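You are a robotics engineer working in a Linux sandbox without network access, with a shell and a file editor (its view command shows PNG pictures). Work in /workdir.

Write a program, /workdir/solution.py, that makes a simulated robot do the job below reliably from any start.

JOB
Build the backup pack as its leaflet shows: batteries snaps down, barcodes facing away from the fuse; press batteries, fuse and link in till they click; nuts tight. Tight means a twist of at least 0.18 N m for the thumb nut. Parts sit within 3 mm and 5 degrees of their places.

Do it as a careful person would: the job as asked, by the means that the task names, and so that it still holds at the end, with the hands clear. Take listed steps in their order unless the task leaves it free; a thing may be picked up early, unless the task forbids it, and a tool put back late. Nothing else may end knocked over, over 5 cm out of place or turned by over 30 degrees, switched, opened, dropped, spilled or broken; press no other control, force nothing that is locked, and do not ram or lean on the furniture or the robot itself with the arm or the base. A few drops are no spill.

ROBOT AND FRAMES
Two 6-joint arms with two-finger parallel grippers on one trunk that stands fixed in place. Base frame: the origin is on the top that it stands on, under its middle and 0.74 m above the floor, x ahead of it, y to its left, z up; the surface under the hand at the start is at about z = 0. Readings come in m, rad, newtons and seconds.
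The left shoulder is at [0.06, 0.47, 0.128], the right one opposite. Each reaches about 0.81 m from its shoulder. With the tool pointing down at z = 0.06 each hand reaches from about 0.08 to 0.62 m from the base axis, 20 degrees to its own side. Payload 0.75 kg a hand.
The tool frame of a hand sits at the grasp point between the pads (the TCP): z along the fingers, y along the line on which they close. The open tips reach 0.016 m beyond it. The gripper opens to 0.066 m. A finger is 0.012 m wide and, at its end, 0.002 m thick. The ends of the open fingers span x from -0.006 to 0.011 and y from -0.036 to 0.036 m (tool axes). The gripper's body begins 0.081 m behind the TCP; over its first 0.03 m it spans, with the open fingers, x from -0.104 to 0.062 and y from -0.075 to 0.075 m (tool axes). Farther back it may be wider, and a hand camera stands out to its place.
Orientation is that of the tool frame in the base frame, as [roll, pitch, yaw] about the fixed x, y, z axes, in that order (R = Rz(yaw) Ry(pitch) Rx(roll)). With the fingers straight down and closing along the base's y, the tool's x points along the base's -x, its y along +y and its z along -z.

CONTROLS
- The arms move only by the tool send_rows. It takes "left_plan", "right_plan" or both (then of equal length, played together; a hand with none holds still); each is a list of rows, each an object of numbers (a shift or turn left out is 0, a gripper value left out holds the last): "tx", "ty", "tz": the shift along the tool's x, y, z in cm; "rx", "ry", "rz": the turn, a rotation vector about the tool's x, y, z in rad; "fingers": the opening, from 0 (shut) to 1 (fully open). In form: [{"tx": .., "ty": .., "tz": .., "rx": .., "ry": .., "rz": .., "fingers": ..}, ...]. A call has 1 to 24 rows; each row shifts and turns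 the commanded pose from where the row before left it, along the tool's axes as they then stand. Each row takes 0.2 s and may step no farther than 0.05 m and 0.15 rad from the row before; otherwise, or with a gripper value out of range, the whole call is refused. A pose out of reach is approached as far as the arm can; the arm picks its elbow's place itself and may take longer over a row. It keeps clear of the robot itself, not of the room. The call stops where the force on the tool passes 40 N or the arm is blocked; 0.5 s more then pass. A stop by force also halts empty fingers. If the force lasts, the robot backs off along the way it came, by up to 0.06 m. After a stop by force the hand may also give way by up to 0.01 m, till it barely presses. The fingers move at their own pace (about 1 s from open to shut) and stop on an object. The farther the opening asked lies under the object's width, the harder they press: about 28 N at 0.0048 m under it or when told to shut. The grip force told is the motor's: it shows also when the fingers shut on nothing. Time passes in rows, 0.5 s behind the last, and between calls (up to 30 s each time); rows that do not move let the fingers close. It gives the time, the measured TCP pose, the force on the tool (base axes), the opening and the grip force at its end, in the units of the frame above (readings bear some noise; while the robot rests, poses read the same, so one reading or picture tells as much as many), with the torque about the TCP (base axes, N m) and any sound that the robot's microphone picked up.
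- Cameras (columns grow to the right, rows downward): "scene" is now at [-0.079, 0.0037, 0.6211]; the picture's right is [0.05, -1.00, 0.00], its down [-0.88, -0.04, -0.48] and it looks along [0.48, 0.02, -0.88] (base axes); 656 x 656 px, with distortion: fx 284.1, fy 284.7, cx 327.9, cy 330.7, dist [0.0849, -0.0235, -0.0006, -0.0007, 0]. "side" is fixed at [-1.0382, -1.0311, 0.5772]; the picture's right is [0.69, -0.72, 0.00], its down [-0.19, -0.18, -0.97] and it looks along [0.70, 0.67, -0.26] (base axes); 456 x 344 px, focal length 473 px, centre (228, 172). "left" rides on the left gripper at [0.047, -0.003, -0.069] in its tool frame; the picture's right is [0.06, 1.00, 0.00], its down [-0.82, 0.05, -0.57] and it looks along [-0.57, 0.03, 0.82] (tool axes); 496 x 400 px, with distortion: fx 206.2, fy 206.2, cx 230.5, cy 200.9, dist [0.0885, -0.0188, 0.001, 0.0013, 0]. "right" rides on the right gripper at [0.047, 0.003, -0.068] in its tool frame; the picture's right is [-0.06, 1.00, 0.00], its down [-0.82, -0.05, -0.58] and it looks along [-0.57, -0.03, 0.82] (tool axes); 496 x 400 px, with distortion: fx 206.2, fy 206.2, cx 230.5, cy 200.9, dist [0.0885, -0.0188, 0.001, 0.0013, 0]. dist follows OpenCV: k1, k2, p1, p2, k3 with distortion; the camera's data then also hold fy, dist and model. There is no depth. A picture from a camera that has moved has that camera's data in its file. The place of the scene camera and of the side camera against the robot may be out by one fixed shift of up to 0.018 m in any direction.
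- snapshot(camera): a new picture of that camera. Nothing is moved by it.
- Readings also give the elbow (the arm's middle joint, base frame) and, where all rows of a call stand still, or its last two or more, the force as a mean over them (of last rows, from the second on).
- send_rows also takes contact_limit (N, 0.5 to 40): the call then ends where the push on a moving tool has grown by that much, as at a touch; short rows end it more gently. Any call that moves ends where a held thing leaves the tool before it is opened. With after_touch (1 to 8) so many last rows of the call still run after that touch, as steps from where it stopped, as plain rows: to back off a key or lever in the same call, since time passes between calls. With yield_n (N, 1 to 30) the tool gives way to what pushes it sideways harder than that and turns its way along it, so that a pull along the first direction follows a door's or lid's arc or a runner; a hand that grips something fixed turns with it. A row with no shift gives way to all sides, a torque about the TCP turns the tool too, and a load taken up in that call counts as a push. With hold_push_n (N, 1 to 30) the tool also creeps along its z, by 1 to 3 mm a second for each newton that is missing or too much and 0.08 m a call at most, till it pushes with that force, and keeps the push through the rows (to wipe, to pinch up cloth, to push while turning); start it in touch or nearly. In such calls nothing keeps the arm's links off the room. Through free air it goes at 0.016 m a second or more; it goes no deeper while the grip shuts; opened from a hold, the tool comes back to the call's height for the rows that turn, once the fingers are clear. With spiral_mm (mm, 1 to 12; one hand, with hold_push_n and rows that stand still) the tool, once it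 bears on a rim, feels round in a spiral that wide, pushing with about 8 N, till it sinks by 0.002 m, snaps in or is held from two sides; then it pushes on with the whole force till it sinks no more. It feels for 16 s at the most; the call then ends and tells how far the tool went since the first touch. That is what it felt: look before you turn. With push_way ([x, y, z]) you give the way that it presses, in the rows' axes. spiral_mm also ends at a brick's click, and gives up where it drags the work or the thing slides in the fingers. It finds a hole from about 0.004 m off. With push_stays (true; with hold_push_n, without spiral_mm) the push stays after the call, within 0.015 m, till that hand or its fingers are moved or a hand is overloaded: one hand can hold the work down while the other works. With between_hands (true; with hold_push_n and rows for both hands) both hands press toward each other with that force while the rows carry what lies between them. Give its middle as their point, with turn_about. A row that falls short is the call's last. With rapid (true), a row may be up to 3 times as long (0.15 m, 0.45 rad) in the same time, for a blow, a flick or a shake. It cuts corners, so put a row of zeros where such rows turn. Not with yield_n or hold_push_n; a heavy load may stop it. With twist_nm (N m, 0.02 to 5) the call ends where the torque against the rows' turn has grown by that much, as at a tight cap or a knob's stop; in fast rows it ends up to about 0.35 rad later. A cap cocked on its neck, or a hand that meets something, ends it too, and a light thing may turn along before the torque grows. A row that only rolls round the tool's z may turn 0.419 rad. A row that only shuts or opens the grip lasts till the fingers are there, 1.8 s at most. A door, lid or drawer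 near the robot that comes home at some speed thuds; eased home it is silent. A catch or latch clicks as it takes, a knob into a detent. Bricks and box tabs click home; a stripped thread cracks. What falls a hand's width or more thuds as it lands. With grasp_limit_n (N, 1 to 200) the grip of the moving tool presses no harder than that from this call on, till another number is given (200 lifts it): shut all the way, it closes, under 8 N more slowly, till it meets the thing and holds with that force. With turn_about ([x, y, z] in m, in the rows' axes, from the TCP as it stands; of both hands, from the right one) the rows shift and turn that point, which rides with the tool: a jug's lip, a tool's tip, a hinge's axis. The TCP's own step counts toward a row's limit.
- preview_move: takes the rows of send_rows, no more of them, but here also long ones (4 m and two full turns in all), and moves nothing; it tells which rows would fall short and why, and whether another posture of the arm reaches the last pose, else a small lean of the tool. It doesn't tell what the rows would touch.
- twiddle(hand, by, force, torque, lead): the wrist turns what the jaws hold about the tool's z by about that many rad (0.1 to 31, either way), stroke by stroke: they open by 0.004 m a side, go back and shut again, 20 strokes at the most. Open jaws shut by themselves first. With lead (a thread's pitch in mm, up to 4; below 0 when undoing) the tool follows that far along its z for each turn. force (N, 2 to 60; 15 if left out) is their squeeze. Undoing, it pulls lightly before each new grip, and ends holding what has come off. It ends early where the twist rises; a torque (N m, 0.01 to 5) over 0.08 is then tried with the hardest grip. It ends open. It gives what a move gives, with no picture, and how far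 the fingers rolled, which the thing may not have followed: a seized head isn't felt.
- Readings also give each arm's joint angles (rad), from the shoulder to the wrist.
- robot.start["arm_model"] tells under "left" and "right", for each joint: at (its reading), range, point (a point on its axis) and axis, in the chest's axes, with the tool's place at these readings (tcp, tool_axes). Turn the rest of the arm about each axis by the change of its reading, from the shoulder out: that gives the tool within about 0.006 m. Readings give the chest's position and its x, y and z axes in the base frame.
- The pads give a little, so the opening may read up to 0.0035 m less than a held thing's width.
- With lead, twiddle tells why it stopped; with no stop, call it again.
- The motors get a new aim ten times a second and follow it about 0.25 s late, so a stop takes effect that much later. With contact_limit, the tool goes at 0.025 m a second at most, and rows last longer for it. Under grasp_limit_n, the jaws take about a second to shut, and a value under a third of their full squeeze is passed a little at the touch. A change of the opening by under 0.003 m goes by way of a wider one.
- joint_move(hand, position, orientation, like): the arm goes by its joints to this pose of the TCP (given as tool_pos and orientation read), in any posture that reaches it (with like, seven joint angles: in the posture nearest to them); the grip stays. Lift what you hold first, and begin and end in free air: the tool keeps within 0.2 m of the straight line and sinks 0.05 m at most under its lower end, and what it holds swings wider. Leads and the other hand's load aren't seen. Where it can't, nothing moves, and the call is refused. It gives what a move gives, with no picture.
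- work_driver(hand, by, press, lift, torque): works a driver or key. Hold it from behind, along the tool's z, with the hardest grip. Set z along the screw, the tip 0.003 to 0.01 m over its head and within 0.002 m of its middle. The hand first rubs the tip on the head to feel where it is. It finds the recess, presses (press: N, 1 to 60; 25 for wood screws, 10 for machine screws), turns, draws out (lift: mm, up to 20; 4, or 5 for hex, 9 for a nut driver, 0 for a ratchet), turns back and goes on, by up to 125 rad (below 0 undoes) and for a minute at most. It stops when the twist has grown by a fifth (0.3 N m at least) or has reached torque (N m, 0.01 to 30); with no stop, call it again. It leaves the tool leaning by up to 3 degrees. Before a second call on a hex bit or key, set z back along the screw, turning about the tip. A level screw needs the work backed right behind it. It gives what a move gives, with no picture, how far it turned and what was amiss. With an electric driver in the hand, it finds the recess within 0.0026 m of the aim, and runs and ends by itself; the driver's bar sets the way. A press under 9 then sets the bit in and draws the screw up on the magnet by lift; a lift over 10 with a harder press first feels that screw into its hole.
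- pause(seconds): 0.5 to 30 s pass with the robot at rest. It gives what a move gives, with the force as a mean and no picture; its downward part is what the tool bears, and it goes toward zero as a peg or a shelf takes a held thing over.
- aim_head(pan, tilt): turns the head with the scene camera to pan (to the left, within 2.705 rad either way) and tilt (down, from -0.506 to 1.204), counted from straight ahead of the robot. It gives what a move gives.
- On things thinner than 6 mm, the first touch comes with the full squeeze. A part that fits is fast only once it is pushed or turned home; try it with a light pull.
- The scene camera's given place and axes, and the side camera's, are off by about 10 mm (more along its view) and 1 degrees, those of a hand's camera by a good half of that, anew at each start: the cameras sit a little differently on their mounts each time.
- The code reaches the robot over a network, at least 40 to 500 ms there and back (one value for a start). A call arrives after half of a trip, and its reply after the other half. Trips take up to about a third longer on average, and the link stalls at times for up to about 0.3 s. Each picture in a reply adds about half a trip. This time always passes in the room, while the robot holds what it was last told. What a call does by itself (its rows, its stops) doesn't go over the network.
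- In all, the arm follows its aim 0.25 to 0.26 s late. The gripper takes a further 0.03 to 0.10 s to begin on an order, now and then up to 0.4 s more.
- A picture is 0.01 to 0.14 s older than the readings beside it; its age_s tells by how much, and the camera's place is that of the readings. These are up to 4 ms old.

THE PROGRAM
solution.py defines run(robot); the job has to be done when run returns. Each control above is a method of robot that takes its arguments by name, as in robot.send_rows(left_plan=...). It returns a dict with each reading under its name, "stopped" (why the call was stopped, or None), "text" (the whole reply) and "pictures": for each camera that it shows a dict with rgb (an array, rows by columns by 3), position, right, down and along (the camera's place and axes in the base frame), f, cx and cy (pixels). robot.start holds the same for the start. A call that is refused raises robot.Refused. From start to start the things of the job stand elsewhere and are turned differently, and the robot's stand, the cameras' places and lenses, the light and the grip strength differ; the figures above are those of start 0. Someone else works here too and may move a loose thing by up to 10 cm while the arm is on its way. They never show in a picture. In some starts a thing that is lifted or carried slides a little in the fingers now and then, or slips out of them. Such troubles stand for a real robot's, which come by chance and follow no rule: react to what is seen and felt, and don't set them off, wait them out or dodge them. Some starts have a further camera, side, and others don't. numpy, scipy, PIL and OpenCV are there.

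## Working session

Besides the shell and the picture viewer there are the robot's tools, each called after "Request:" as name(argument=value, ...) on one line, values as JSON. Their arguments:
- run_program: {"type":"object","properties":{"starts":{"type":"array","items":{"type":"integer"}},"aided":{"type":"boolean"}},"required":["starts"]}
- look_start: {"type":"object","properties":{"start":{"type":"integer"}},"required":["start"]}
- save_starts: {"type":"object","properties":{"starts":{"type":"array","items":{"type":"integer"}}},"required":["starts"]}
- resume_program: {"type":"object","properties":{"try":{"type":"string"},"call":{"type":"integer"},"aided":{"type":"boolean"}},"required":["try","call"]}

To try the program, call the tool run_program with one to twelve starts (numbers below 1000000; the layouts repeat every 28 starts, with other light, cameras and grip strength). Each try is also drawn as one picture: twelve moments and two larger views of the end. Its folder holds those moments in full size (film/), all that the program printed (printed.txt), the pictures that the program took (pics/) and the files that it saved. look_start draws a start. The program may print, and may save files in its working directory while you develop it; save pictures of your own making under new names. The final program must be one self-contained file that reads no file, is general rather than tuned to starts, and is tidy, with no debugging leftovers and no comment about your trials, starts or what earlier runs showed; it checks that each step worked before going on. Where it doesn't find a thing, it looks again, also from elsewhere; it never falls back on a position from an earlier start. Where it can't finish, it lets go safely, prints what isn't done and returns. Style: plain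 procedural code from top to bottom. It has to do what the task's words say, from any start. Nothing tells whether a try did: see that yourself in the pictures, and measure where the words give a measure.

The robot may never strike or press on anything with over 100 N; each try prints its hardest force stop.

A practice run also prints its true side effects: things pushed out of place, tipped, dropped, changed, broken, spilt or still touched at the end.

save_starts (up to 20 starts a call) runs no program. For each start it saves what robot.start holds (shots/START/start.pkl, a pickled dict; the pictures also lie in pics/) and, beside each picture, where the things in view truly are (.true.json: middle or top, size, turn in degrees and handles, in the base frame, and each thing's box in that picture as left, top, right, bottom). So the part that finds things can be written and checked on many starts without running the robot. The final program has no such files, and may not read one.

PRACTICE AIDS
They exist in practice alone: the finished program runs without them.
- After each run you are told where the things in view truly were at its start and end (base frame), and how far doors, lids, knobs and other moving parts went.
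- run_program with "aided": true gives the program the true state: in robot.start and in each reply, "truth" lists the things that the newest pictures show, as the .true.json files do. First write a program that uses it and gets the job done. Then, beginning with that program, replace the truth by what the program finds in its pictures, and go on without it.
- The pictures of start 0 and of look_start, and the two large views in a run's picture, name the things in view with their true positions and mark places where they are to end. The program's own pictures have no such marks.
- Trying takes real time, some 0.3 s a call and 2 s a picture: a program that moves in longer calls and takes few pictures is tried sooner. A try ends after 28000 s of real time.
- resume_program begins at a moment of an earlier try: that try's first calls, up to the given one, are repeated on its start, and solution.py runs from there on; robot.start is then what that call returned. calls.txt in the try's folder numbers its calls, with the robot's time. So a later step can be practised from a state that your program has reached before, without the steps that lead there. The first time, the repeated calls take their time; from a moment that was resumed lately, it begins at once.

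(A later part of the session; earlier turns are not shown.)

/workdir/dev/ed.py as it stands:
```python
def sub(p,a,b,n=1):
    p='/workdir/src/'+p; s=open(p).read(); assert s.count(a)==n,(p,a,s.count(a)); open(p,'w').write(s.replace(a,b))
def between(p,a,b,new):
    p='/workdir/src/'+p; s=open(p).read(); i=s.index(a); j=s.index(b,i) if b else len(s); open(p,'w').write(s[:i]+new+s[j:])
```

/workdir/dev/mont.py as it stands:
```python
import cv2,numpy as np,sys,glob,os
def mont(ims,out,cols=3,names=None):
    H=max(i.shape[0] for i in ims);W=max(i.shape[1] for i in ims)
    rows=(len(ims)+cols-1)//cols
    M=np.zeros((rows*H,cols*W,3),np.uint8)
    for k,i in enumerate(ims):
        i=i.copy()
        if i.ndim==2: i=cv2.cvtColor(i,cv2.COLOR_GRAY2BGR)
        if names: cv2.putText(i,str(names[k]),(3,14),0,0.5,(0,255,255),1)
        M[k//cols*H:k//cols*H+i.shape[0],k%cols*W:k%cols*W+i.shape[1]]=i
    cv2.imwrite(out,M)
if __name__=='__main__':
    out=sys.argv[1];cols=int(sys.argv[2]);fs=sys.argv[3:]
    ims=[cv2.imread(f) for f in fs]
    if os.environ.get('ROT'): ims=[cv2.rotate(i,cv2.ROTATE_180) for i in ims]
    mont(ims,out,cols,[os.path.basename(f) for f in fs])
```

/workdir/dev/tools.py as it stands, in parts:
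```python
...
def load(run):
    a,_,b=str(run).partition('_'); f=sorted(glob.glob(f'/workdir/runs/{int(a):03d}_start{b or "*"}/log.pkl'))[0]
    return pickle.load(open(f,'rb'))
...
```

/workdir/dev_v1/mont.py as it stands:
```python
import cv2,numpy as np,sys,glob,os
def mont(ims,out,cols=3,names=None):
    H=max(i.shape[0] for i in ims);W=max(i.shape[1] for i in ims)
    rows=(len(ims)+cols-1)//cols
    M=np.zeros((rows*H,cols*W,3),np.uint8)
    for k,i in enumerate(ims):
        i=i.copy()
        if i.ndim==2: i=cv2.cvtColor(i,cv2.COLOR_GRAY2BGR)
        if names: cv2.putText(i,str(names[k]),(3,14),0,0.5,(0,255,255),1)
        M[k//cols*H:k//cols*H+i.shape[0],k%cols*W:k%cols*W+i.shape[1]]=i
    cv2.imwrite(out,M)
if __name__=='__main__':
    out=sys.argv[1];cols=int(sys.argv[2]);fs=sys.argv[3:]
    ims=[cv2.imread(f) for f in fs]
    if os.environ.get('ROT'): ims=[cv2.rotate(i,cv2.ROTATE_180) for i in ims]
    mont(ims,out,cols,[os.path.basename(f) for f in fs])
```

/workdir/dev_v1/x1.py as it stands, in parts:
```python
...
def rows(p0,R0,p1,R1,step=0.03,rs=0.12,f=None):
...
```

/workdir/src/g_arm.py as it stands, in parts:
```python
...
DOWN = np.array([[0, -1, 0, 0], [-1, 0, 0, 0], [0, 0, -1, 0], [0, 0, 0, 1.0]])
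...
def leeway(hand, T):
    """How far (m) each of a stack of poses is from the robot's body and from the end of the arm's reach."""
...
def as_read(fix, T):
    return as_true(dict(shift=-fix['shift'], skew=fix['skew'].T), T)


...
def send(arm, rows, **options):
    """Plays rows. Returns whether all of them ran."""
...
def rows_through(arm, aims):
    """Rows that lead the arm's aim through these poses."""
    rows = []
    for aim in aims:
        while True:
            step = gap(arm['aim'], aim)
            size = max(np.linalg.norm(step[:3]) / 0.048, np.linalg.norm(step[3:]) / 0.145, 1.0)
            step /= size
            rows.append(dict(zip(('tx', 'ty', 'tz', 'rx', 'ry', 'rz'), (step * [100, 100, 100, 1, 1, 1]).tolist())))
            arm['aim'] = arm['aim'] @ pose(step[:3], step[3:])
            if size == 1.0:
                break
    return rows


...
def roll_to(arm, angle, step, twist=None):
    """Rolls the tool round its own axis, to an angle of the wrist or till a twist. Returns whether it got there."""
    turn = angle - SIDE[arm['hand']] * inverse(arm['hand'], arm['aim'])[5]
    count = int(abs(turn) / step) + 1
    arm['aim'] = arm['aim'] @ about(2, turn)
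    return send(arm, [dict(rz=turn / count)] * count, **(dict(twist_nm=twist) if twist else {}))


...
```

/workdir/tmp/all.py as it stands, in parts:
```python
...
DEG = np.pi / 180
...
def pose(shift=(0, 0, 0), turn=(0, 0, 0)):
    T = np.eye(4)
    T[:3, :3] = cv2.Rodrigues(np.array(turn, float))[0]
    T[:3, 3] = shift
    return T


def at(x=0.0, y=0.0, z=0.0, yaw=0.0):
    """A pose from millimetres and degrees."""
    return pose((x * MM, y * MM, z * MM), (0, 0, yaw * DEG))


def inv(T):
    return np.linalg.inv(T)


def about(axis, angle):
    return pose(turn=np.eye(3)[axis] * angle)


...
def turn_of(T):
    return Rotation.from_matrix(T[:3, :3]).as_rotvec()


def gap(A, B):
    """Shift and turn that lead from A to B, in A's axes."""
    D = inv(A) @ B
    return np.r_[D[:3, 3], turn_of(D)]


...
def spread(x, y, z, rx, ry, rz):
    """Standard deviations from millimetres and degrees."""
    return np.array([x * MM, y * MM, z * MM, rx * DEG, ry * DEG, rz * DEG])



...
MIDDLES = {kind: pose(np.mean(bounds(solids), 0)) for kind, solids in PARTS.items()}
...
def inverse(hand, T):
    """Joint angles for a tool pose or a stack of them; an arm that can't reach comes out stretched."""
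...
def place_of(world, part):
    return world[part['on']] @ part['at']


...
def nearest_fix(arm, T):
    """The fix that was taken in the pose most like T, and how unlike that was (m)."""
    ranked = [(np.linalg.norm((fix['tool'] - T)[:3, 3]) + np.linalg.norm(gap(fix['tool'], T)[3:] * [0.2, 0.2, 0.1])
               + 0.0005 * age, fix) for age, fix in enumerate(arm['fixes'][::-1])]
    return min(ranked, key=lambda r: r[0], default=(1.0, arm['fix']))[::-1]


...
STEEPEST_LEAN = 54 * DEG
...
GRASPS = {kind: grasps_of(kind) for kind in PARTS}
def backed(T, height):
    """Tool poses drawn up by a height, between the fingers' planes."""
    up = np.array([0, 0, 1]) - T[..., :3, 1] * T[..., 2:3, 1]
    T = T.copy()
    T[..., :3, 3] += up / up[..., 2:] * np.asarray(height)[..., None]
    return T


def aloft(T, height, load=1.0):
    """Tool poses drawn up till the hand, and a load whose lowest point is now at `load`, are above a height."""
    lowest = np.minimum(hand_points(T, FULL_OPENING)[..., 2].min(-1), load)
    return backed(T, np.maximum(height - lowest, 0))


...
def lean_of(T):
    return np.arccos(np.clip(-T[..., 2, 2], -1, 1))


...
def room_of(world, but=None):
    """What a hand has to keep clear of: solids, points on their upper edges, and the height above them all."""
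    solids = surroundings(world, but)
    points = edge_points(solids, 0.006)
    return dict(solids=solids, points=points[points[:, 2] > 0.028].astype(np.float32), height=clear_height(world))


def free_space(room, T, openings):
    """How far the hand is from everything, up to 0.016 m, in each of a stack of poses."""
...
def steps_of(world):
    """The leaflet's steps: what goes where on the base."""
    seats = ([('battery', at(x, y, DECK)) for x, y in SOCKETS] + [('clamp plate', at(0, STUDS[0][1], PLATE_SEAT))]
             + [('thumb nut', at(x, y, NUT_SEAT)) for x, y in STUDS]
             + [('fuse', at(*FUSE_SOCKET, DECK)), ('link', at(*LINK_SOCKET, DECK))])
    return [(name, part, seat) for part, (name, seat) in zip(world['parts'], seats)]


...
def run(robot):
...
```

```bash
cd /workdir; for s in 9 22 10; do echo "== $s"; grep -E "INJECTED|FOUND|TROUBLE|GAVE UP" runs/034_start$s/log.txt | grep -v "injected drop" | cut -c1-170 | awk '{k=$3 $4 $5 $6 $7; if (k!=p1) print; p1=k}' | head -42; done
```

```text
== 9
  56  105.7  INJECTED battery 4 46 [206.66 366.11 129.26]
  68  134.5  FOUND battery battery board [214.6  363.59  33.39] [ 0.69 -0.02  0.72] TRUE [0.205, 0.35, 0.033] yaw -91.0 tilt 45 foot 10
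 130  255.8  INJECTED battery 25 43 [179.21 179.84 159.27]
 142  286.8  FOUND battery base [225.05 158.04  11.35] [ 0.59  0.81 -0.06] TRUE [0.213, 0.144, 0.009] yaw -37.0 tilt 90 foot 0
 205  443.4  INJECTED battery 21 41 [163.8  108.23 157.73]
 217  476.9  FOUND battery base [155.04 100.52  42.57] [-0.46 -0.8   0.38] TRUE [0.143, 0.091, 0.042] yaw -105.0 tilt 67 foot 20
 248  542.4  INJECTED plate 30 34 [199.21  -2.31 129.14]
 260  577.8  FOUND plate base [191.91   3.59  91.5 ] [-0.07  0.11  0.99] TRUE [0.179, -0.006, 0.09] yaw -103.0 tilt 8 foot 67
 370  865.7  INJECTED nut 39 51 [139.75 -18.21 127.12]
 382  899.0  FOUND nut base [141.27 -12.91  30.94] [ 0.52 -0.11  0.85] TRUE [0.128, -0.022, 0.031] yaw -40.0 tilt 34 foot 15
 496 1172.7  INJECTED fuse 25 41 [132.34 -13.98 140.67]
 508 1206.6  FOUND fuse base [139.75 -52.44  41.4 ] [ 0.06 -0.81 -0.59] TRUE [0.126, -0.062, 0.037] yaw -71.0 tilt 90 foot 21
 508 1206.6  TROUBLE the fuse lies where neither hand can take it
 519 1259.5  FOUND fuse base [139.09 -52.8   36.63] [ 0.02 -0.02  1.  ] TRUE [0.126, -0.062, 0.037] yaw -71.0 tilt 90 foot 21
 577 1461.7  TROUBLE the fuse does not go into its place
 980 2640.9  TROUBLE the fuse has not clicked
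 991 2675.6  FOUND fuse base [158.22  68.28  35.99] [0.15 0.99 0.05] TRUE [0.146, 0.059, 0.035] yaw 172.0 tilt 87 foot 20
 991 2675.6  TROUBLE the fuse lies where neither hand can take it
1002 2735.5  FOUND fuse base [158.24  68.39  36.25] [0.15 0.99 0.05] TRUE [0.146, 0.059, 0.035] yaw 172.0 tilt 87 foot 20
1002 2735.5  TROUBLE the fuse lies where neither hand can take it
1002 2735.5  GAVE UP fuse
1012 2784.2  INJECTED link 16 42 [ 132.2  -170.83  158.79]
1033 2840.7  FOUND link parts board [ 249.22 -455.96   11.09] [-0.72 -0.67 -0.17] TRUE [0.229, -0.462, 0.011] yaw -42.0 tilt 90 foot -4
1094 3017.7  TROUBLE the link is not seen in its place
1105 3054.0  FOUND link base [121.8   -2.42  39.8 ] [-0.08  0.03  1.  ] TRUE [0.108, -0.012, 0.04] yaw -160.0 tilt 4 foot 20
== 22
  38   74.0  INJECTED battery 17 41 [188.25 208.49 149.95]
  50  107.0  FOUND battery battery board [164.08 221.29  30.01] [-0.77  0.3   0.56] TRUE [0.17, 0.204, 0.031] yaw 158.0 tilt 56 foot 6
  93  205.5  INJECTED battery 5 43 [194.36 369.3  141.7 ]
 105  235.9  FOUND battery battery board [189.39 359.99  34.52] [ 0.01 -0.54  0.84] TRUE [0.195, 0.343, 0.034] yaw -90.0 tilt 32 foot 7
 135  295.4  INJECTED battery 19 40 [188.96 134.1  156.76]
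 147  326.6  FOUND battery battery board [186.36 186.61  17.34] [-0.02  0.98  0.18] TRUE [0.192, 0.17, 0.017] yaw -90.0 tilt 78 foot -1
 199  440.4  INJECTED battery 32 42 [141.67  66.62 147.29]
 211  474.6  FOUND battery base [112.79  93.68  36.33] [-0.01  1.   -0.01] TRUE [0.119, 0.08, 0.036] yaw -180.0 tilt 90 foot 21
 278  646.4  INJECTED battery 33 43 [137.53 113.56 159.18]
 290  678.1  FOUND battery battery board [181.34 183.91  13.03] [-0.91 -0.42  0.02] TRUE [0.187, 0.168, 0.013] yaw 25.0 tilt 90 foot 0
 342  786.3  TROUBLE the battery is not where it was
 353  819.5  FOUND battery battery board [130.49 248.02  32.34] [-0.25  0.    0.97] TRUE [0.136, 0.231, 0.032] yaw -90.0 tilt 14 foot 7
 384  888.6  INJECTED plate 32 34 [162.97  35.43 125.23]
 550 1564.4  TROUBLE the right hand can't get over its place
1693 6299.2  TROUBLE the left hand can't get over its place
1706 6342.3  FOUND plate base [169.92  38.47  94.23] [0.5  0.01 0.87] TRUE [0.177, 0.025, 0.093] yaw -89.0 tilt 30 foot 70
1739 6437.4  INJECTED nut 23 33 [ 143.39 -120.16  121.14]
1751 6468.2  FOUND nut parts board [ 143.42 -120.09   15.51] [-0.01 -0.01  1.  ] TRUE [0.151, -0.132, 0.016] yaw 72.0 tilt 0 foot 8
1956 6912.0  INJECTED fuse 25 49 [161.56 -42.05 139.79]
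1992 7015.8  FOUND fuse parts board [  17.71 -234.63    8.74] [ 0.68  0.73 -0.03] TRUE [0.026, -0.246, 0.007] yaw 137.0 tilt 90 foot 0
2061 7192.4  INJECTED link 11 38 [  88.82 -195.44  139.7 ]
2117 7336.5  GAVE UP link
== 10
  54   90.2  TROUBLE the battery has not clicked
  86  174.8  FOUND battery base [218.05   3.16  55.14] [-0.02  0.07  1.  ] TRUE [0.224, 0.012, 0.054] yaw -97.0 tilt 4 foot 29
 114  232.3  INJECTED battery 38 44 [222.68  43.73 138.56]
 147  316.9  FOUND battery base [281.51 100.6   14.25] [-0.12 -0.99  0.01] TRUE [0.287, 0.11, 0.013] yaw 24.0 tilt 90 foot 0
 147  316.9  TROUBLE the battery lies where neither hand can take it
 169  395.8  FOUND battery base [281.77 100.64  14.27] [-0.12 -0.99  0.01] TRUE [0.287, 0.11, 0.013] yaw 24.0 tilt 90 foot 0
 169  395.8  TROUBLE the battery lies where neither hand can take it
 191  475.6  FOUND battery base [281.77 100.79  14.09] [-0.13 -0.99 -0.01] TRUE [0.287, 0.11, 0.013] yaw 24.0 tilt 90 foot 0
 191  475.6  TROUBLE the battery lies where neither hand can take it
 213  555.1  FOUND battery base [281.77 100.75  14.02] [-0.13 -0.99  0.  ] TRUE [0.287, 0.11, 0.013] yaw 24.0 tilt 90 foot 0
 213  555.1  TROUBLE the battery lies where neither hand can take it
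 245  663.3  FOUND battery base [281.69 100.71  14.11] [-0.13 -0.99  0.  ] TRUE [0.287, 0.11, 0.013] yaw 24.0 tilt 90 foot 0
 245  663.3  TROUBLE the battery lies where neither hand can take it
 277  769.8  FOUND battery base [281.86 100.6   13.91] [-0.13 -0.99 -0.01] TRUE [0.287, 0.11, 0.013] yaw 24.0 tilt 90 foot 0
 277  769.8  TROUBLE the battery lies where neither hand can take it
 290  826.1  FOUND battery base [281.8  100.67  13.91] [-0.12 -0.99  0.01] TRUE [0.287, 0.11, 0.013] yaw 24.0 tilt 90 foot 0
 290  826.1  TROUBLE the battery lies where neither hand can take it
 322  934.5  FOUND battery base [281.81 100.58  13.87] [-0.12 -0.99  0.  ] TRUE [0.287, 0.11, 0.013] yaw 24.0 tilt 90 foot 0
 322  934.5  TROUBLE the battery lies where neither hand can take it
 344 1016.0  FOUND battery base [281.78 100.69  14.  ] [-0.12 -0.99  0.  ] TRUE [0.287, 0.11, 0.013] yaw 24.0 tilt 90 foot 0
 344 1016.0  TROUBLE the battery lies where neither hand can take it
 366 1095.6  FOUND battery base [281.71 100.86  14.38] [-0.11 -0.99  0.01] TRUE [0.287, 0.11, 0.013] yaw 24.0 tilt 90 foot 0
 366 1095.6  TROUBLE the battery lies where neither hand can take it
 389 1176.5  FOUND battery base [281.75 100.76  13.94] [-0.12 -0.99  0.  ] TRUE [0.287, 0.11, 0.013] yaw 24.0 tilt 90 foot 0
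 389 1176.5  TROUBLE the battery lies where neither hand can take it
 389 1176.5  GAVE UP battery
 417 1242.2  TROUBLE the battery has not clicked
 430 1275.7  FOUND battery base [215.44 -42.73  53.06] [ 0.12 -0.02  0.99] TRUE [0.287, 0.11, 0.013] yaw 24.0 tilt 90 foot 0
 458 1321.0  TROUBLE the fingers do not get round the battery
 471 1343.9  TROUBLE the left hand can't get to its place
 540 1455.0  TROUBLE the fingers do not get round the battery
 565 1498.9  TROUBLE the left hand can't get to its place
 610 1570.8  GAVE UP battery
 616 1579.5  TROUBLE the left hand can't get to its place
 698 1789.5  TROUBLE the fingers do not get round the battery
 712 1823.8  TROUBLE the left hand can't get to its place
 741 1891.8  GAVE UP battery
 749 1906.1  TROUBLE the fingers do not get round the battery
 758 1923.2  TROUBLE the left hand can't get to its place
 765 1935.4  TROUBLE the fingers do not get round the battery
 774 1951.9  TROUBLE the left hand can't get to its place
 786 1969.3  TROUBLE the fingers do not get round the battery
```

```bash
cd /workdir; awk '$1>=26 && $1<=54' runs/034_start10/log.txt | cut -c1-210; echo ...; awk '$1>=445 && $1<=472' runs/034_start10/log.txt | cut -c1-210
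```

```text
  26   40.9 [019] sight base 0.809 146 [ 5.47  0.27 -0.07  0.1  -0.9   0.71] unlike 0.134
  26   40.9 [020] map battery board 0.369 87 [-10.76  -0.56   0.     0.    -0.    -0.03]
  26   40.9 [021] map parts board 0.0 0 [0. 0. 0. 0. 0. 0.]
  26   40.9 [022] map leaflet 0.828 61 [-9.24 -3.35  0.   -0.   -0.   -1.11]
  26   40.9  CHECKPOINT ready cpu 9
  28   44.1 [023] sight battery board 0.791 339 [-0.18 -3.7   6.82 -1.14  0.05  0.46] unlike 0.14
  28   44.1 [024] part battery 0.917 33 0.701 [ 0.35 -0.09  0.01 -0.06  0.05 -0.06]
  28   44.1  barcode -0.473 [0.01 0.4 ] 0.023
  28   44.1 [025] part battery 0.463 6 0.808 [-0.24  0.24 -0.   -0.02 -0.02  0.08]
  28   44.1 [026] part battery 0.607 8 0.491 [-0.18 -0.05 -0.    0.09 -0.05 -0.06]
  28   44.1 [027] part battery 0.951 48 0.835 [-0.05 -0.1  -0.   -0.25  0.3   0.11]
  28   44.1 [028] part battery 0.793 33 0.833 [-0.02  0.02 -0.   -0.03 -0.03 -0.11]
  28   44.1 [029] part battery 0.805 42 0.843 [-0.03 -0.21 -0.01  0.05  0.21 -0.11]
  28   44.1  plan battery left total 4.818 first 4.818 base SEAT [ 0.  41.1 22. ] w 26.1 36.1 tip [ 0.  0. 30.] lean 0.079 0.0
  31   52.4 [030] sight battery board 0.722 222 [ 1.53  0.42  0.71  0.2  -0.04 -0.12] unlike 0.328
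  31   52.4 [031] part battery 0.899 32 0.872 [-0.56  0.03  0.03  0.14 -0.07  0.36]
  33   54.7 [032] sight battery board 0.763 257 [-0.94  1.4   0.13  0.27  0.19  0.68] unlike 0.031
  33   54.7 [033] part battery 0.894 38 0.873 [-0.02  0.01  0.03  0.05 -0.02 -0.39]
  33   54.7  barcode -0.337 [0.23 0.36] 0.626
  34   56.6  settle [ 0.92  0.83 -1.12 -0.12  0.14  0.15]
  35   58.1  at grasp [ 0.62  0.28 -0.25 -0.03  0.27 -0.13] [ 0.3 -0.8  0.5]
  36   59.2  gripped 25.3 [ 0.72  0.28  0.65 -0.04  0.16 -0.25] [0.2 0.7 5.5]
  40   68.2 [034] held battery 0.732 36 [ 0.28 -0.37  2.86  0.18 -4.18 -0.07]
  40   68.2 [035] sight base 0.913 397 [ 3.29  5.9   7.22 -2.    0.29  0.34] unlike 0.104
  42   71.8 [036] held battery 0.813 40 [ 0.3  -0.3   3.77  0.17  1.44 -0.1 ]
  42   71.8 [037] sight base 0.905 408 [ 1.1   0.54  1.85 -0.19 -0.25 -0.51] unlike 0.036
  44   73.7 [038] held battery 0.79 39 [-0.29 -0.19  4.56  0.16  4.12 -0.12]
  44   73.7 [039] sight base 0.931 429 [-0.81 -0.86 -1.47 -0.14  0.21  0.12] unlike 0.017
  46   75.4 [040] held battery 0.754 38 [ 0.09 -0.24  3.99  0.17  4.11 -0.1 ]
  46   75.4 [041] sight base 0.925 436 [-0.64 -0.61 -0.78 -0.13  0.02  0.14] unlike 0.014
  47   77.8  settle [ 0.64  0.21  0.68 -0.09 -0.05  0.04]
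  48   79.5  entered battery [ 0.7  -0.95  6.98 -0.07 -0.19 -0.04] [0.  0.4 4.3] TRUE [0.221, 0.01, 0.056] yaw -98.0 tilt 3 foot 31
  49   81.6  pressed 13 [ 2.35  0.17  5.88  0.09 -0.63 -0.26] [-0.4  4.2 19. ] 
  50   83.9  pressed 19 [ 3.46  1.49  5.67  0.43 -0.91 -0.36] [-0.8  5.1 22.2] 
  51   86.6  pressed 25 [ 4.01  2.68  5.17  0.7  -1.12 -0.56] [-2.1  4.2 24. ] 
  54   90.2  TROUBLE the battery has not clicked
...
 447 1305.1 [307] sight base 0.913 421 [ 0.11  0.1  -0.53  0.03 -0.11 -0.1 ] unlike 0.006
 447 1305.1 [308] part battery 0.99 42 0.851 [-0.22  0.01 -0.02 -0.22  0.06 -0.09]
 447 1305.1  SEATED battery [ 0.12 -0.23 -0.02 -0.03 -0.22 -0.09] TRUE [0.287, 0.11, 0.013] yaw 24.0 tilt 90 foot 0
 447 1305.1  barcode -0.369 [0.26 0.36] 0.723
 447 1305.1  CHECKPOINT step3 cpu 370
 447 1305.1  plan battery left total 4.891 first 4.891 base SEAT [ 0.  -0.9 22. ] w 26.1 36.1 tip [ 0.  0. 30.] lean 0.416 0.0
 450 1312.3 [309] sight battery board 0.795 256 [ 2.43 -3.86 -0.85 -0.49  0.3  -0.25] unlike 0.087
 450 1312.3 [310] part battery 0.965 46 0.882 [-0.07 -0.04 -0.02  0.05 -0.01 -0.36]
 452 1314.1 [311] sight battery board 0.788 244 [-0.18  0.29 -0.14 -0.11  0.16 -0.1 ] unlike 0.01
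 452 1314.1 [312] part battery 0.97 45 0.873 [ 0.03  0.05 -0.01  0.2  -0.03 -0.05]
 454 1315.9 [313] sight battery board 0.803 244 [-0.25 -0.05  0.06 -0.12 -0.02 -0.01] unlike 0.003
 454 1315.9 [314] part battery 0.972 43 0.871 [ 0.02  0.06 -0.02  0.13 -0.02  0.33]
 456 1317.8 [315] sight battery board 0.8 249 [ 0.41 -0.03  0.15  0.12 -0.08  0.09] unlike 0.006
 456 1317.8 [316] part battery 0.955 44 0.877 [ 0.04 -0.01 -0.01 -0.04  0.   -0.1 ]
 456 1317.8  barcode -0.345 [0.24 0.32] 0.75
 457 1319.6  settle [ 0.23 -2.35  5.29 -0.01  0.18  0.07]
 458 1321.0  at grasp [-0.08 -2.68  6.26 -0.12  0.18  0.07] [-0.6  0.2  1.6]
 458 1321.0  TROUBLE the fingers do not get round the battery
 458 1321.0  plan battery left total 5.304 first 5.304 base SEAT [ 0.  -0.9 22. ] w 26.1 36.1 tip [ 0.  0. 30.] lean 0.272 0.0
 461 1329.7 [317] sight battery board 0.548 186 [-1.64 -5.56  0.03 -1.11  0.57 -0.99] unlike 0.1
 461 1329.7 [318] part battery 0.789 32 0.809 [-0.39  0.04  0.01  0.02 -0.07 -0.09]
 463 1332.7 [319] sight battery board 0.609 234 [0.61 1.87 0.11 0.69 0.6  1.22] unlike 0.06
 463 1332.7 [320] part battery 0.754 50 0.752 [ 0.03  0.14  0.03  0.05 -0.09 -0.35]
 465 1335.3 [321] sight battery board 0.582 232 [-0.14  0.14 -0.51 -0.03  0.16 -0.1 ] unlike 0.013
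 465 1335.3 [322] part battery 0.756 43 0.842 [ 0.14  0.17  0.02  0.04 -0.04  0.19]
 467 1337.7 [323] sight battery board 0.599 243 [ 0.33 -0.45  0.16  0.09  0.05  0.02] unlike 0.003
 467 1337.7 [324] part battery 0.778 49 0.832 [ 0.03  0.01  0.02 -0.12 -0.06  0.03]
 467 1337.7  barcode 0.357 [-0.03  0.38] -0.091
 468 1340.5  settle [ 1.61  3.71  2.14 -0.65  0.15  0.06]
 469 1341.7  settle [ 1.61  3.61  1.24 -0.77  0.26  0.01]
 470 1342.8  settle [ 1.71  3.81  1.24 -0.83  0.27 -0.05]
 471 1343.9  settle [ 2.11  4.11  1.14 -0.83  0.38 -0.04]
 471 1343.9  TROUBLE the left hand can't get to its place
 471 1343.9  plan battery left total 5.727 first 5.727 base SEAT [ 0.  -0.9 22. ] w 16.9 26.9 tip [ 0.  0. 30.] lean 0.047 0.0
```

```bash
cd /workdir; grep -E "   > " runs/034_start10/log.txt | cut -c1-260 | head -20; grep settle runs/034_start10/log.txt | awk '$1>380 && $1<460' | cut -c1-120; cd dev; python3 - <<'E'
from tools import *
for k in ('ready','step1','step2','step3','step4'):
    w=pickle.load(open(f'/workdir/runs/034_start10/state_{k}.pkl','rb')); a=w['arms'][0]
    print(k,a['aim known'],(a['learned'].T*1000).round(1).tolist(), ((a['joints']-inverse('left',a['aim']))*1000).round(1))
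E
```

```text
  97  197.2   > send_rows ['heard: snap']
 443 1301.3   > send_rows ['heard: snap']
 877 2122.1   > send_rows ['heard: thud']
 914 2213.4   > send_rows ['heard: thud']
 988 2370.3   > send_rows ['stopped in row 21 (right hand): the torque grew by the amount asked; the commanded pose is now the measured one']
 998 2382.4   > send_rows ['stopped in row 4 (right hand): the torque grew by the amount asked; the commanded pose is now the measured one']
1288 3103.4   > send_rows ['heard: thud']
1403 3421.0   > send_rows ['the right tool went since the first touch: [0.0001, -0.0007, -0.0035]', 'stopped in row 3 (right hand): it sank and bears again, or is held from two sides; the commanded pose is now the measured one']
1404 3422.9   > send_rows ['heard: snap']
1418 3447.4   > send_rows ['heard: thud']
1484 3604.7   > send_rows ["stopped in row 3 (left hand): the force on the tool changed by as much as was asked; the commanded pose now lies on the row's line, as far along as the tool got"]
1517 3678.5   > send_rows ['heard: snap']
 396 1210.0  settle [-2.4  -2.56  1.64  0.51 -0.25  0.37]
 397 1211.0  settle [-1.41 -3.07  1.84  0.39 -0.25  0.37]
 398 1212.2  settle [-1.41 -2.97  1.74  0.42 -0.16 -0.03]
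 399 1213.3  settle [-1.3  -2.67  1.74  0.3  -0.16  0.02]
 407 1226.3  settle [-3.   -1.99 -0.72  0.12 -0.02  0.32]
 408 1227.4  settle [-0.52 -3.24 -2.39  0.51 -0.01  0.43]
 409 1228.5  settle [-1.37 -2.01 -2.1   0.32 -0.32  0.17]
 410 1229.7  settle [-0.34 -1.15 -2.29  0.55 -0.38  0.17]
 433 1286.7  settle [-1.42 -0.16  0.57  0.02 -0.19 -0.13]
 441 1297.3  settle [0.03 0.8  0.1  0.19 0.02 0.23]
 457 1319.6  settle [ 0.23 -2.35  5.29 -0.01  0.18  0.07]
ready True [[3.4, -2.5, 3.7, -0.6, -2.3, 3.5], [2.2, 3.1, 1.9, 0.6, -2.3, 2.1]] [12.2 20.7  3.4 -3.1 -4.2 16.3]
step1 True [[1.4, 2.1, -3.8, 0.1, 5.0, -0.4], [-0.5, -2.1, 1.6, -0.0, -3.1, 4.1]] [  2.4  31.6  16.8   1.3   1.6 -11.4]
step2 True [[12.0, 5.6, 8.8, 1.1, -12.0, 7.9], [1.0, 1.4, 1.4, -2.3, -0.4, 3.3]] [ 18.3  11.8  27.1   0.4 -23.    1.1]
step3 True [[10.1, 11.0, 4.8, -0.4, -11.3, 5.5], [2.0, 4.5, 5.5, -2.3, -5.4, 4.1]] [ 30.6  25.   16.8   5.8 -35.7  21.7]
step4 True [[9.4, 12.0, 6.6, 4.2, -12.0, -1.9], [2.4, 4.3, 4.3, -1.0, -10.0, 2.1]] [ 18.9  42.9  34.3  12.8 -58.6 -10. ]
```

```bash
cd /workdir/dev; cat > dr.py <<'E'
from tools import *
def P(p,o):
    T=pose(p); T[:3,:3]=Rotation.from_euler('xyz',o).as_matrix(); return T
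def drift(run,hand):
    L=[l for l in load(run)[1:] if l[0]!='note']; aim=None; out=[]
    for i,(n,kw,r) in enumerate(L,1):
        if n=='joint_move' and kw['hand']==hand: aim=P(kw['position'],kw['orientation'])
        elif n=='send_rows' and hand+'_plan' in kw and aim is not None:
            for row in kw[hand+'_plan']: aim=aim@pose([row.get(k,0)/100 for k in('tx','ty','tz')],[row.get(k,0) for k in('rx','ry','rz')])
            if r['stopped'] or 'hold_push_n' in kw: aim=None; continue
        else: continue
        if aim is None: continue
        T=P(r[hand+'_tool_pos'],r[hand+'_orientation'])
        out.append((i,n,len(kw.get(hand+'_plan',[])),(inverse(hand,T)-inverse(hand,aim))*1000,gap(aim,T)/spread(1,1,1,1,1,1),inverse(hand,aim),(T-aim)[:3,3]*1000,turn_of(T@inv(aim))/DEG))
    return out
if __name__=='__main__':
    o=drift(sys.argv[1],sys.argv[2])
    for i,n,k,d,g,q,s,t in o[::int(sys.argv[3])]:
        if int(sys.argv[4])<=i<=int(sys.argv[5]): print(i,n[:4],k,d.round(),'q',q.round(2),s.round(),t.round(1))
E
python3 dr.py 34_10 left 5 0 460
```

```text
2 join 0 [-1. 14.  7.  2.  5. -1.] q [ 0.16 -0.06  1.4  -0.    1.8   0.16] [ 0. -0. -7.] [0.1 1.5 0. ]
25 send 7 [12. 21.  3. -3. -4. 16.] q [ 1.21 -0.07  2.02  0.09  1.14  1.12] [-3. -1. -8.] [1.2 0.3 0.2]
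34 send 3 [ 8. -2.  0.  0.  3.  5.] q [ 0.88 -0.32  2.43  0.12  1.02 -2.21] [-2. -1.  0.] [ 0.   0.1 -0.2]
39 send 6 [-5.  6.  8. -3. -5.  2.] q [1.21 0.45 1.4  0.1  1.25 1.12] [ 2.  2. -5.] [0.6 0.  0.4]
48 send 5 [ 4.  6. -1. -3.  2.  4.] q [1.21 0.47 1.4  0.07 1.23 1.14] [-2.  0. -3.] [ 0.5  0.  -0. ]
53 send 1 [-0. 20.  8. -0.  1. -1.] q [1.21 0.45 1.4  0.06 1.2  1.13] [ -1.   3. -12.] [ 1.6  0.6 -0.1]
60 send 16 [12. 13.  2. -2. -4. -3.] q [ 0.85 -0.51  2.33  0.12  1.31 -1.29] [-1. -1. -3.] [ 0.5  0.3 -0.8]
68 send 2 [-4.  8. -1.  1.  2. 11.] q [ 1.46 -0.5   2.32  0.11  1.27 -2.81] [ 1. -0. -1.] [0.6 0.1 0.9]
78 send 24 [ 7. 13.  7. -2.  8. 11.] q [ 1.15  0.55  1.02  0.1   1.52 -1.71] [-4.  1. -9.] [1.6 0.6 0.2]
87 send 15 [-3.  6. -0. -3.  5. 11.] q [1.18 0.39 1.41 0.13 1.25 1.12] [ 1.  2. -3.] [0.7 0.1 0.7]
93 send 6 [ -3.  16. -14.  -1.  12.   9.] q [1.19 0.47 1.34 0.12 1.31 1.09] [ 2. -0. -4.] [0.8 0.3 0.6]
99 send 1 [ 1. 21.  5.  3.  2. -1.] q [1.17 0.48 1.38 0.14 1.23 1.07] [ -2.   2. -12.] [ 1.4  0.8 -0.1]
106 send 17 [-7.  9.  0.  3. -4. -9.] q [ 0.76 -0.51  2.4   0.03  1.31  2.43] [ 1.  0. -2.] [ 0.1  0.4 -0.1]
113 send 4 [ 5. 13. 18.  2. -6.  1.] q [ 0.77 -0.42  2.5   0.02  1.13  2.44] [-5.  3. -7.] [ 0.9  1.1 -0.2]
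119 send 10 [-2.  2. 20. -2.  0. 13.] q [ 1.   -0.24  2.1   0.12  1.26 -2.75] [-2.  5. -6.] [1.2 0.7 0.9]
128 send 24 [-5. 11.  3.  3. -9. 10.] q [ 1.51 -0.52  2.34  0.12  1.29 -2.76] [ 0. -1. -3.] [0.4 0.2 0.9]
137 send 15 [ 5. 10. 16.  5. -1.  3.] q [1.26 0.19 1.58 0.11 1.32 1.18] [-4.  3. -9.] [ 1.3  0.7 -0. ]
146 send 16 [ 7.  6. 23. -0. -4. -3.] q [1.04 0.38 1.3  0.12 1.45 2.52] [ -5.   3. -10.] [ 1.3  0.7 -0.5]
155 send 20 [ 3.  6. 12.  0.  2.  3.] q [ 1.34 -0.52  2.33  0.12  1.3   1.27] [-1.  3. -5.] [ 1.1  0.3 -0. ]
164 send 16 [10. 26.  7. -2. -6. -3.] q [ 0.82  0.16  1.62  0.13  1.33 -1.34] [ -3.  -2. -13.] [ 1.2  0.9 -0.7]
173 send 10 [ 3.  4. 22.  2. -6. 21.] q [ 1.02 -0.24  2.1   0.11  1.25 -2.73] [-4.  4. -7.] [1.  0.7 1.1]
183 send 24 [ 8. 12. 15.  2. -3. 14.] q [ 0.96  0.25  1.49  0.12  1.37 -1.94] [ -5.   0. -10.] [1.1 0.9 0.4]
192 send 15 [ 8. 11.  5.  4. -5. 11.] q [ 0.54 -0.52  2.26  0.11  1.43  0.62] [-1. -2. -4.] [0.2 0.7 0.2]
201 send 16 [-6. 13. 15.  4. -6. -6.] q [ 2.04 -0.66  2.41  0.11  1.35  1.96] [ 1.  2. -6.] [ 1.1 -0.4  0.1]
210 send 20 [-1. 26.  8.  1. -7. -5.] q [1.08 0.08 1.72 0.13 1.3  1.  ] [  0.   0. -12.] [ 1.3  0.7 -0.1]
219 send 16 [14. 14.  3.  5. -9.  5.] q [ 0.86 -0.5   2.32  0.12  1.31 -1.29] [-2. -3. -4.] [ 0.2  0.6 -0.4]
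227 send 2 [ -3.  21.   2.   1. -13.   4.] q [ 1.49 -0.53  2.34  0.11  1.31 -2.79] [ 1. -3. -5.] [0.6 0.1 0.5]
237 send 24 [ 5.  9. 19.  1. -5. 12.] q [ 0.95  0.31  1.4   0.12  1.41 -1.95] [-4.  2. -9.] [1.1 0.8 0.5]
246 send 15 [14. 12. -3.  6.  1. 14.] q [ 0.54 -0.53  2.26  0.11  1.44  0.63] [-1. -4. -1.] [0.1 0.7 0.1]
265 send 16 [ 8. 11. 15.  1. -9. -5.] q [ 1.21 -0.26  2.11  0.12  1.26  2.73] [-3.  2. -8.] [ 0.9  0.4 -0.7]
274 send 20 [ 1. 30. -4. -0. -5. -1.] q [1.09 0.09 1.72 0.13 1.3  1.  ] [  1.  -2. -10.] [ 1.1  0.5 -0.1]
283 send 9 [12. 10. 16.  3. -5. 20.] q [ 0.93  0.31  1.4   0.12  1.4  -2.81] [-7. -1. -9.] [1.  1.  0.5]
293 send 24 [11.  8. 20.  2. -8. 26.] q [ 0.92 -0.33  2.17  0.12  1.29 -1.84] [-5.  1. -8.] [1.  0.9 0.9]
302 send 24 [  9.  23.   4.   1. -16.  22.] q [ 1.33 -0.39  2.23  0.12  1.27  0.  ] [-2. -3. -7.] [0.7 0.2 0.9]
310 send 16 [ -2.  21.  16.  -0. -20.  -4.] q [ 1.98 -0.68  2.43  0.11  1.36  1.91] [ 0. -0. -8.] [ 0.9 -0.4 -0. ]
319 send 20 [ 3. 30.  4.  2. -9. -2.] q [1.08 0.09 1.72 0.12 1.3  1.  ] [ -1.  -2. -13.] [ 1.2  0.7 -0.2]
328 send 16 [ 24.  16.   9.   1. -20.  14.] q [ 0.84 -0.51  2.32  0.11  1.32 -1.3 ] [-3. -4. -6.] [ 0.3  0.3 -0.4]
337 send 9 [ 15.  13.  22.   2. -11.  14.] q [ 0.93  0.31  1.4   0.12  1.4  -2.81] [ -8.  -2. -12.] [1.1 1.  0. ]
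347 send 24 [ 11.   8.  32.   2. -24.  18.] q [ 0.91 -0.33  2.16  0.12  1.3  -1.85] [ -5.   2. -11.] [0.8 0.7 0.6]
356 send 16 [ 16.  14.  23.   2. -20.  13.] q [1.02 0.04 1.78 0.13 1.28 0.93] [ -6.  -1. -12.] [0.9 0.7 0. ]
365 send 16 [ 15.  17.  19.  -0. -17.   5.] q [1.03 0.36 1.32 0.12 1.42 2.54] [ -6.  -2. -14.] [ 1.   0.6 -0.5]
384 send 16 [ 21.  32.   9.  -1. -17.   1.] q [ 0.82  0.15  1.62  0.13  1.33 -1.34] [ -5.  -7. -16.] [ 1.1  0.9 -1. ]
394 send 2 [ 20.  32.   8.   4. -30.  -0.] q [ 0.99 -0.2   2.24  0.12  1.07  1.07] [ -4.  -5. -11.] [ 0.5  0.4 -0.9]
400 send 3 [ 18.  25.   2.   9. -28.   3.] q [ 0.99 -0.14  2.29  0.12  0.96  1.04] [-3. -6. -7.] [-0.2  0.2 -0.4]
407 send 4 [ 14.  28. -14.   1.  -2.   6.] q [1.2  0.61 1.08 0.13 1.43 1.12] [ -6.  -5. -10.] [ 0.7  0.3 -0.4]
412 send 7 [  6. -12. -12.   2.  -2.   2.] q [1.21 0.65 1.11 0.14 1.39 1.1 ] [-2. -5. 10.] [-1.4 -0.4 -0.2]
417 send 3 [ 11.  45.  18.   0. -16. -11.] q [1.19 0.6  1.   0.14 1.47 1.11] [ -6.  -1. -29.] [ 2.4  0.9 -1.1]
455 send 2 [ 14.  27.   6.   5. -37. -10.] q [ 1.07 -0.46  2.48  0.13  1.1   1.16] [-1. -5. -7.] [-0.3 -0.  -1. ]
```

```bash
cd /workdir/dev; cat > dr2.py <<'E'
from dr import *
L=[l for l in load('34_10')[1:] if l[0]!='note']; hand='left'
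def test(name,f):
    aim=None; G=[]
    for i,(n,kw,r) in enumerate(L[:460],1):
        if n=='joint_move' and kw['hand']==hand: aim=P(kw['position'],kw['orientation'])
        elif n=='send_rows' and hand+'_plan' in kw and aim is not None:
            for row in kw[hand+'_plan']: aim=f(aim,np.array([row.get(k,0) for k in('tx','ty','tz')]),np.array([row.get(k,0) for k in('rx','ry','rz')]))
            T=P(r[hand+'_tool_pos'],r[hand+'_orientation']); G.append((i,*((T-aim)[:3,3]*1000),*(turn_of(T@inv(aim))/DEG)))
    G=np.array(G); print(name,[G[(G[:,0]>a)&(G[:,0]<=a+115),1:].mean(0).round(1).tolist() for a in (0,115,230,345)])
test('plain',lambda a,t,r:a@pose(t/100,r))
for dt,dr_ in((2,3),(3,3),(2,4),(3,4),(1,3),(4,4)): test(f'round {dt},{dr_}',lambda a,t,r:a@pose(t.round(dt)/100,r.round(dr_)))
def callround(dp,do):
    def f(a,t,r):
        a=a@pose(t/100,r); return P(a[:3,3].round(dp),Rotation.from_matrix(a[:3,:3]).as_euler('xyz').round(do))
    return f
test('pose round 4,3',callround(4,3)); test('pose round 4,4',callround(4,4))
E
python3 dr2.py
```

```text
plain [[-0.7, 1.1, -5.0, 0.8, 0.3, 0.0], [-2.4, 0.6, -6.7, 0.8, 0.6, 0.1], [-3.2, -1.2, -8.7, 0.8, 0.6, 0.0], [-3.6, -2.8, -11.6, 0.7, 0.4, -0.3]]
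round 2,3 [[-0.3, 2.3, -3.6, 0.5, -0.1, 2.0], [-4.7, 4.4, -3.8, 0.9, 0.5, 7.7], [-3.9, 7.8, -7.9, 0.2, -1.5, 13.3], [11.2, 7.0, -11.4, 2.0, -4.0, 15.7]]
round 3,3 [[-0.5, 1.8, -3.2, 0.5, -0.1, 2.0], [-6.5, 3.3, -4.2, 0.9, 0.5, 7.7], [-6.5, 5.5, -9.4, 0.2, -1.5, 13.3], [7.2, 3.4, -16.0, 2.0, -4.0, 15.7]]
round 2,4 [[-0.3, 1.8, -5.5, 0.8, 0.4, 0.0], [-0.2, 1.8, -6.3, 0.9, 0.7, 0.1], [-0.4, 1.6, -7.1, 0.9, 0.7, 0.2], [-0.1, 1.6, -6.9, 0.8, 0.6, 0.1]]
round 3,4 [[-0.5, 1.3, -5.0, 0.8, 0.4, 0.0], [-2.0, 0.6, -6.7, 0.9, 0.7, 0.1], [-2.7, -1.0, -8.7, 0.9, 0.7, 0.2], [-3.2, -2.6, -11.6, 0.8, 0.6, 0.1]]
round 1,3 [[5.7, 5.2, 1.5, 0.5, -0.1, 2.0], [9.7, 7.6, 5.5, 0.9, 0.5, 7.7], [18.3, 7.8, 63.7, 0.2, -1.5, 13.3], [48.7, 2.8, 126.2, 2.0, -4.0, 15.7]]
round 4,4 [[-0.6, 1.3, -5.1, 0.8, 0.4, 0.0], [-2.1, 0.5, -6.8, 0.9, 0.7, 0.1], [-2.7, -1.1, -8.8, 0.9, 0.7, 0.2], [-3.2, -2.8, -11.7, 0.8, 0.6, 0.1]]
pose round 4,3 [[-1.6, -0.2, -6.0, 0.4, -0.3, 0.0], [-3.9, 0.8, -11.4, 0.1, -0.4, -0.0], [-4.8, -0.3, -15.4, -0.2, -0.2, -0.1], [-1.3, -0.4, -20.4, 0.1, 0.3, -0.4]]
pose round 4,4 [[-0.4, 0.5, -3.2, 0.8, 0.3, -0.0], [2.2, 0.7, -3.4, 0.8, 0.5, 0.1], [3.2, -0.7, -3.3, 0.9, 0.6, 0.1], [5.1, 0.3, -6.4, 0.7, 0.5, -0.2]]
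```

```bash
cd /workdir/dev; python3 - <<'E'
from ed import *
sub('g_arm.py',"""            step /= size
            rows.append(dict(zip(('tx', 'ty', 'tz', 'rx', 'ry', 'rz'), (step * [100, 100, 100, 1, 1, 1]).tolist())))
""","""            step = np.round(step / size, 4)
            rows.append(dict(zip(('tx', 'ty', 'tz', 'rx', 'ry', 'rz'), (step * [100, 100, 100, 1, 1, 1]).tolist())))
""")
sub('g_arm.py','''"""Rows that lead the arm's aim through these poses."""''','''"""Rows that lead the arm's aim through these poses. They are rounded, as the robot would round them."""''')
sub('g_arm.py',"""    arm['aim'] = arm['aim'] @ about(2, turn)
    return send(arm, [dict(rz=turn / count)] * count,""","""    step = round(turn / count, 4)
    arm['aim'] = arm['aim'] @ about(2, step * count)
    return send(arm, [dict(rz=step)] * count,""")
E
cat > cases.py <<'E'
from tools import *
def state(run,k):
    a,b=run.split('_'); return pickle.load(open(f'/workdir/runs/{int(a):03d}_start{b}/state_{k}.pkl','rb'))
CASES=[('34_3',2,'battery board'),('34_3',9,'base'),('34_14',9,'parts board'),('34_17',4,'battery board'),('34_10',2,'base'),('34_9',10,'base')]
def case(run,k,stand):
    w=state(run,'step%d'%k); name,part,seat=steps_of(w)[k-1]; part['on']=stand; part['failures']=[]
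    for p in w['parts']:
        if p['on'] is None: p.update(on='battery board',at=at(0,-300))
    return w,part,seat
if __name__=='__main__':
  for c in CASES:
    w,part,seat=case(*c); room=room_of(w,part); T=place_of(w,part); g=GRASPS[part['kind']]
    print(c,part['kind'],(part['at']@MIDDLES[part['kind']])[:3,3]*1000,(T@MIDDLES[part['kind']])[:3,3]*1000,'axes up',T[2,:3])
    for arm in w['arms']:
        goals=T@g['at']; fix=nearest_fix(arm,pose(goals[:, :3, 3].mean(0)) @ at(yaw=-90) @ DOWN)[0]
        a=(lean_of(goals)<STEEPEST_LEAN)&(np.abs(goals[:,2,1])<0.5)
        if a.sum()==0: print('  none by lean'); continue
        m=np.minimum(leeway(arm['hand'],as_read(fix,goals[a])),leeway(arm['hand'],as_read(fix,aloft(goals[a],room['height'],0.0))))
        f=np.min([free_space(room,backed(goals[a],h),g['opening'][a]) for h in(0,.012,.03,.06)],0)
        ok=(m>-0.006)&(f>0.001)
        print('  ',arm['hand'],'lean ok',a.sum(),'reach ok',(m>-0.006).sum(),'free ok',(f>0.001).sum(),'both',ok.sum(),'best free in reach',(f[m>-0.006].max()*1000).round(1) if (m>-0.006).any() else None,'best margin',(m.max()*1000).round(1))
E
python3 cases.py
```

```text
('34_3', 2, 'battery board') battery [93.06 10.7  21.42] [174.8  193.88  21.42] axes up [ 1.   -0.08  0.02]
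   left lean ok 624 reach ok 393 free ok 50 both 24 best free in reach 12.4 best margin 112.7
   right lean ok 624 reach ok 70 free ok 50 both 0 best free in reach 0.6 best margin 43.4
('34_3', 9, 'base') nut [ 75.08 -33.19  29.67] [160.76 -85.    29.67] axes up [ 0.01 -0.   -1.  ]
   left lean ok 720 reach ok 271 free ok 34 both 6 best free in reach 3.5 best margin 60.3
   right lean ok 720 reach ok 608 free ok 34 both 29 best free in reach 3.7 best margin 118.2
('34_14', 9, 'parts board') nut [  6.76 -33.81  16.7 ] [  75.8  -251.16   16.7 ] axes up [ 0.01 -0.02 -1.  ]
   left lean ok 720 reach ok 2 free ok 151 both 0 best free in reach -7.8 best margin 2.2
   right lean ok 720 reach ok 588 free ok 151 both 75 best free in reach 8.5 best margin 87.6
('34_17', 4, 'battery board') battery [-0.1  -1.65 46.22] [139.17 297.71  46.22] axes up [-0.01  0.    1.  ]
   left lean ok 900 reach ok 806 free ok 838 both 769 best free in reach 16.0 best margin 71.7
   right lean ok 900 reach ok 0 free ok 838 both 0 best free in reach None best margin -26.3
('34_10', 2, 'base') battery [-107.44   88.81   14.75] [281.07 100.85  14.75] axes up [-1.   -0.02  0.  ]
   left lean ok 630 reach ok 566 free ok 28 both 28 best free in reach 8.1 best margin 113.9
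   right lean ok 630 reach ok 183 free ok 28 both 3 best free in reach 2.3 best margin 50.1
('34_9', 10, 'base') fuse [-37.69 -32.18  36.25] [158.24  68.39  36.25] axes up [-0.48 -0.87  0.05]
   left lean ok 234 reach ok 187 free ok 37 both 28 best free in reach 5.3 best margin 77.5
   right lean ok 234 reach ok 148 free ok 37 both 30 best free in reach 5.3 best margin 59.6
```

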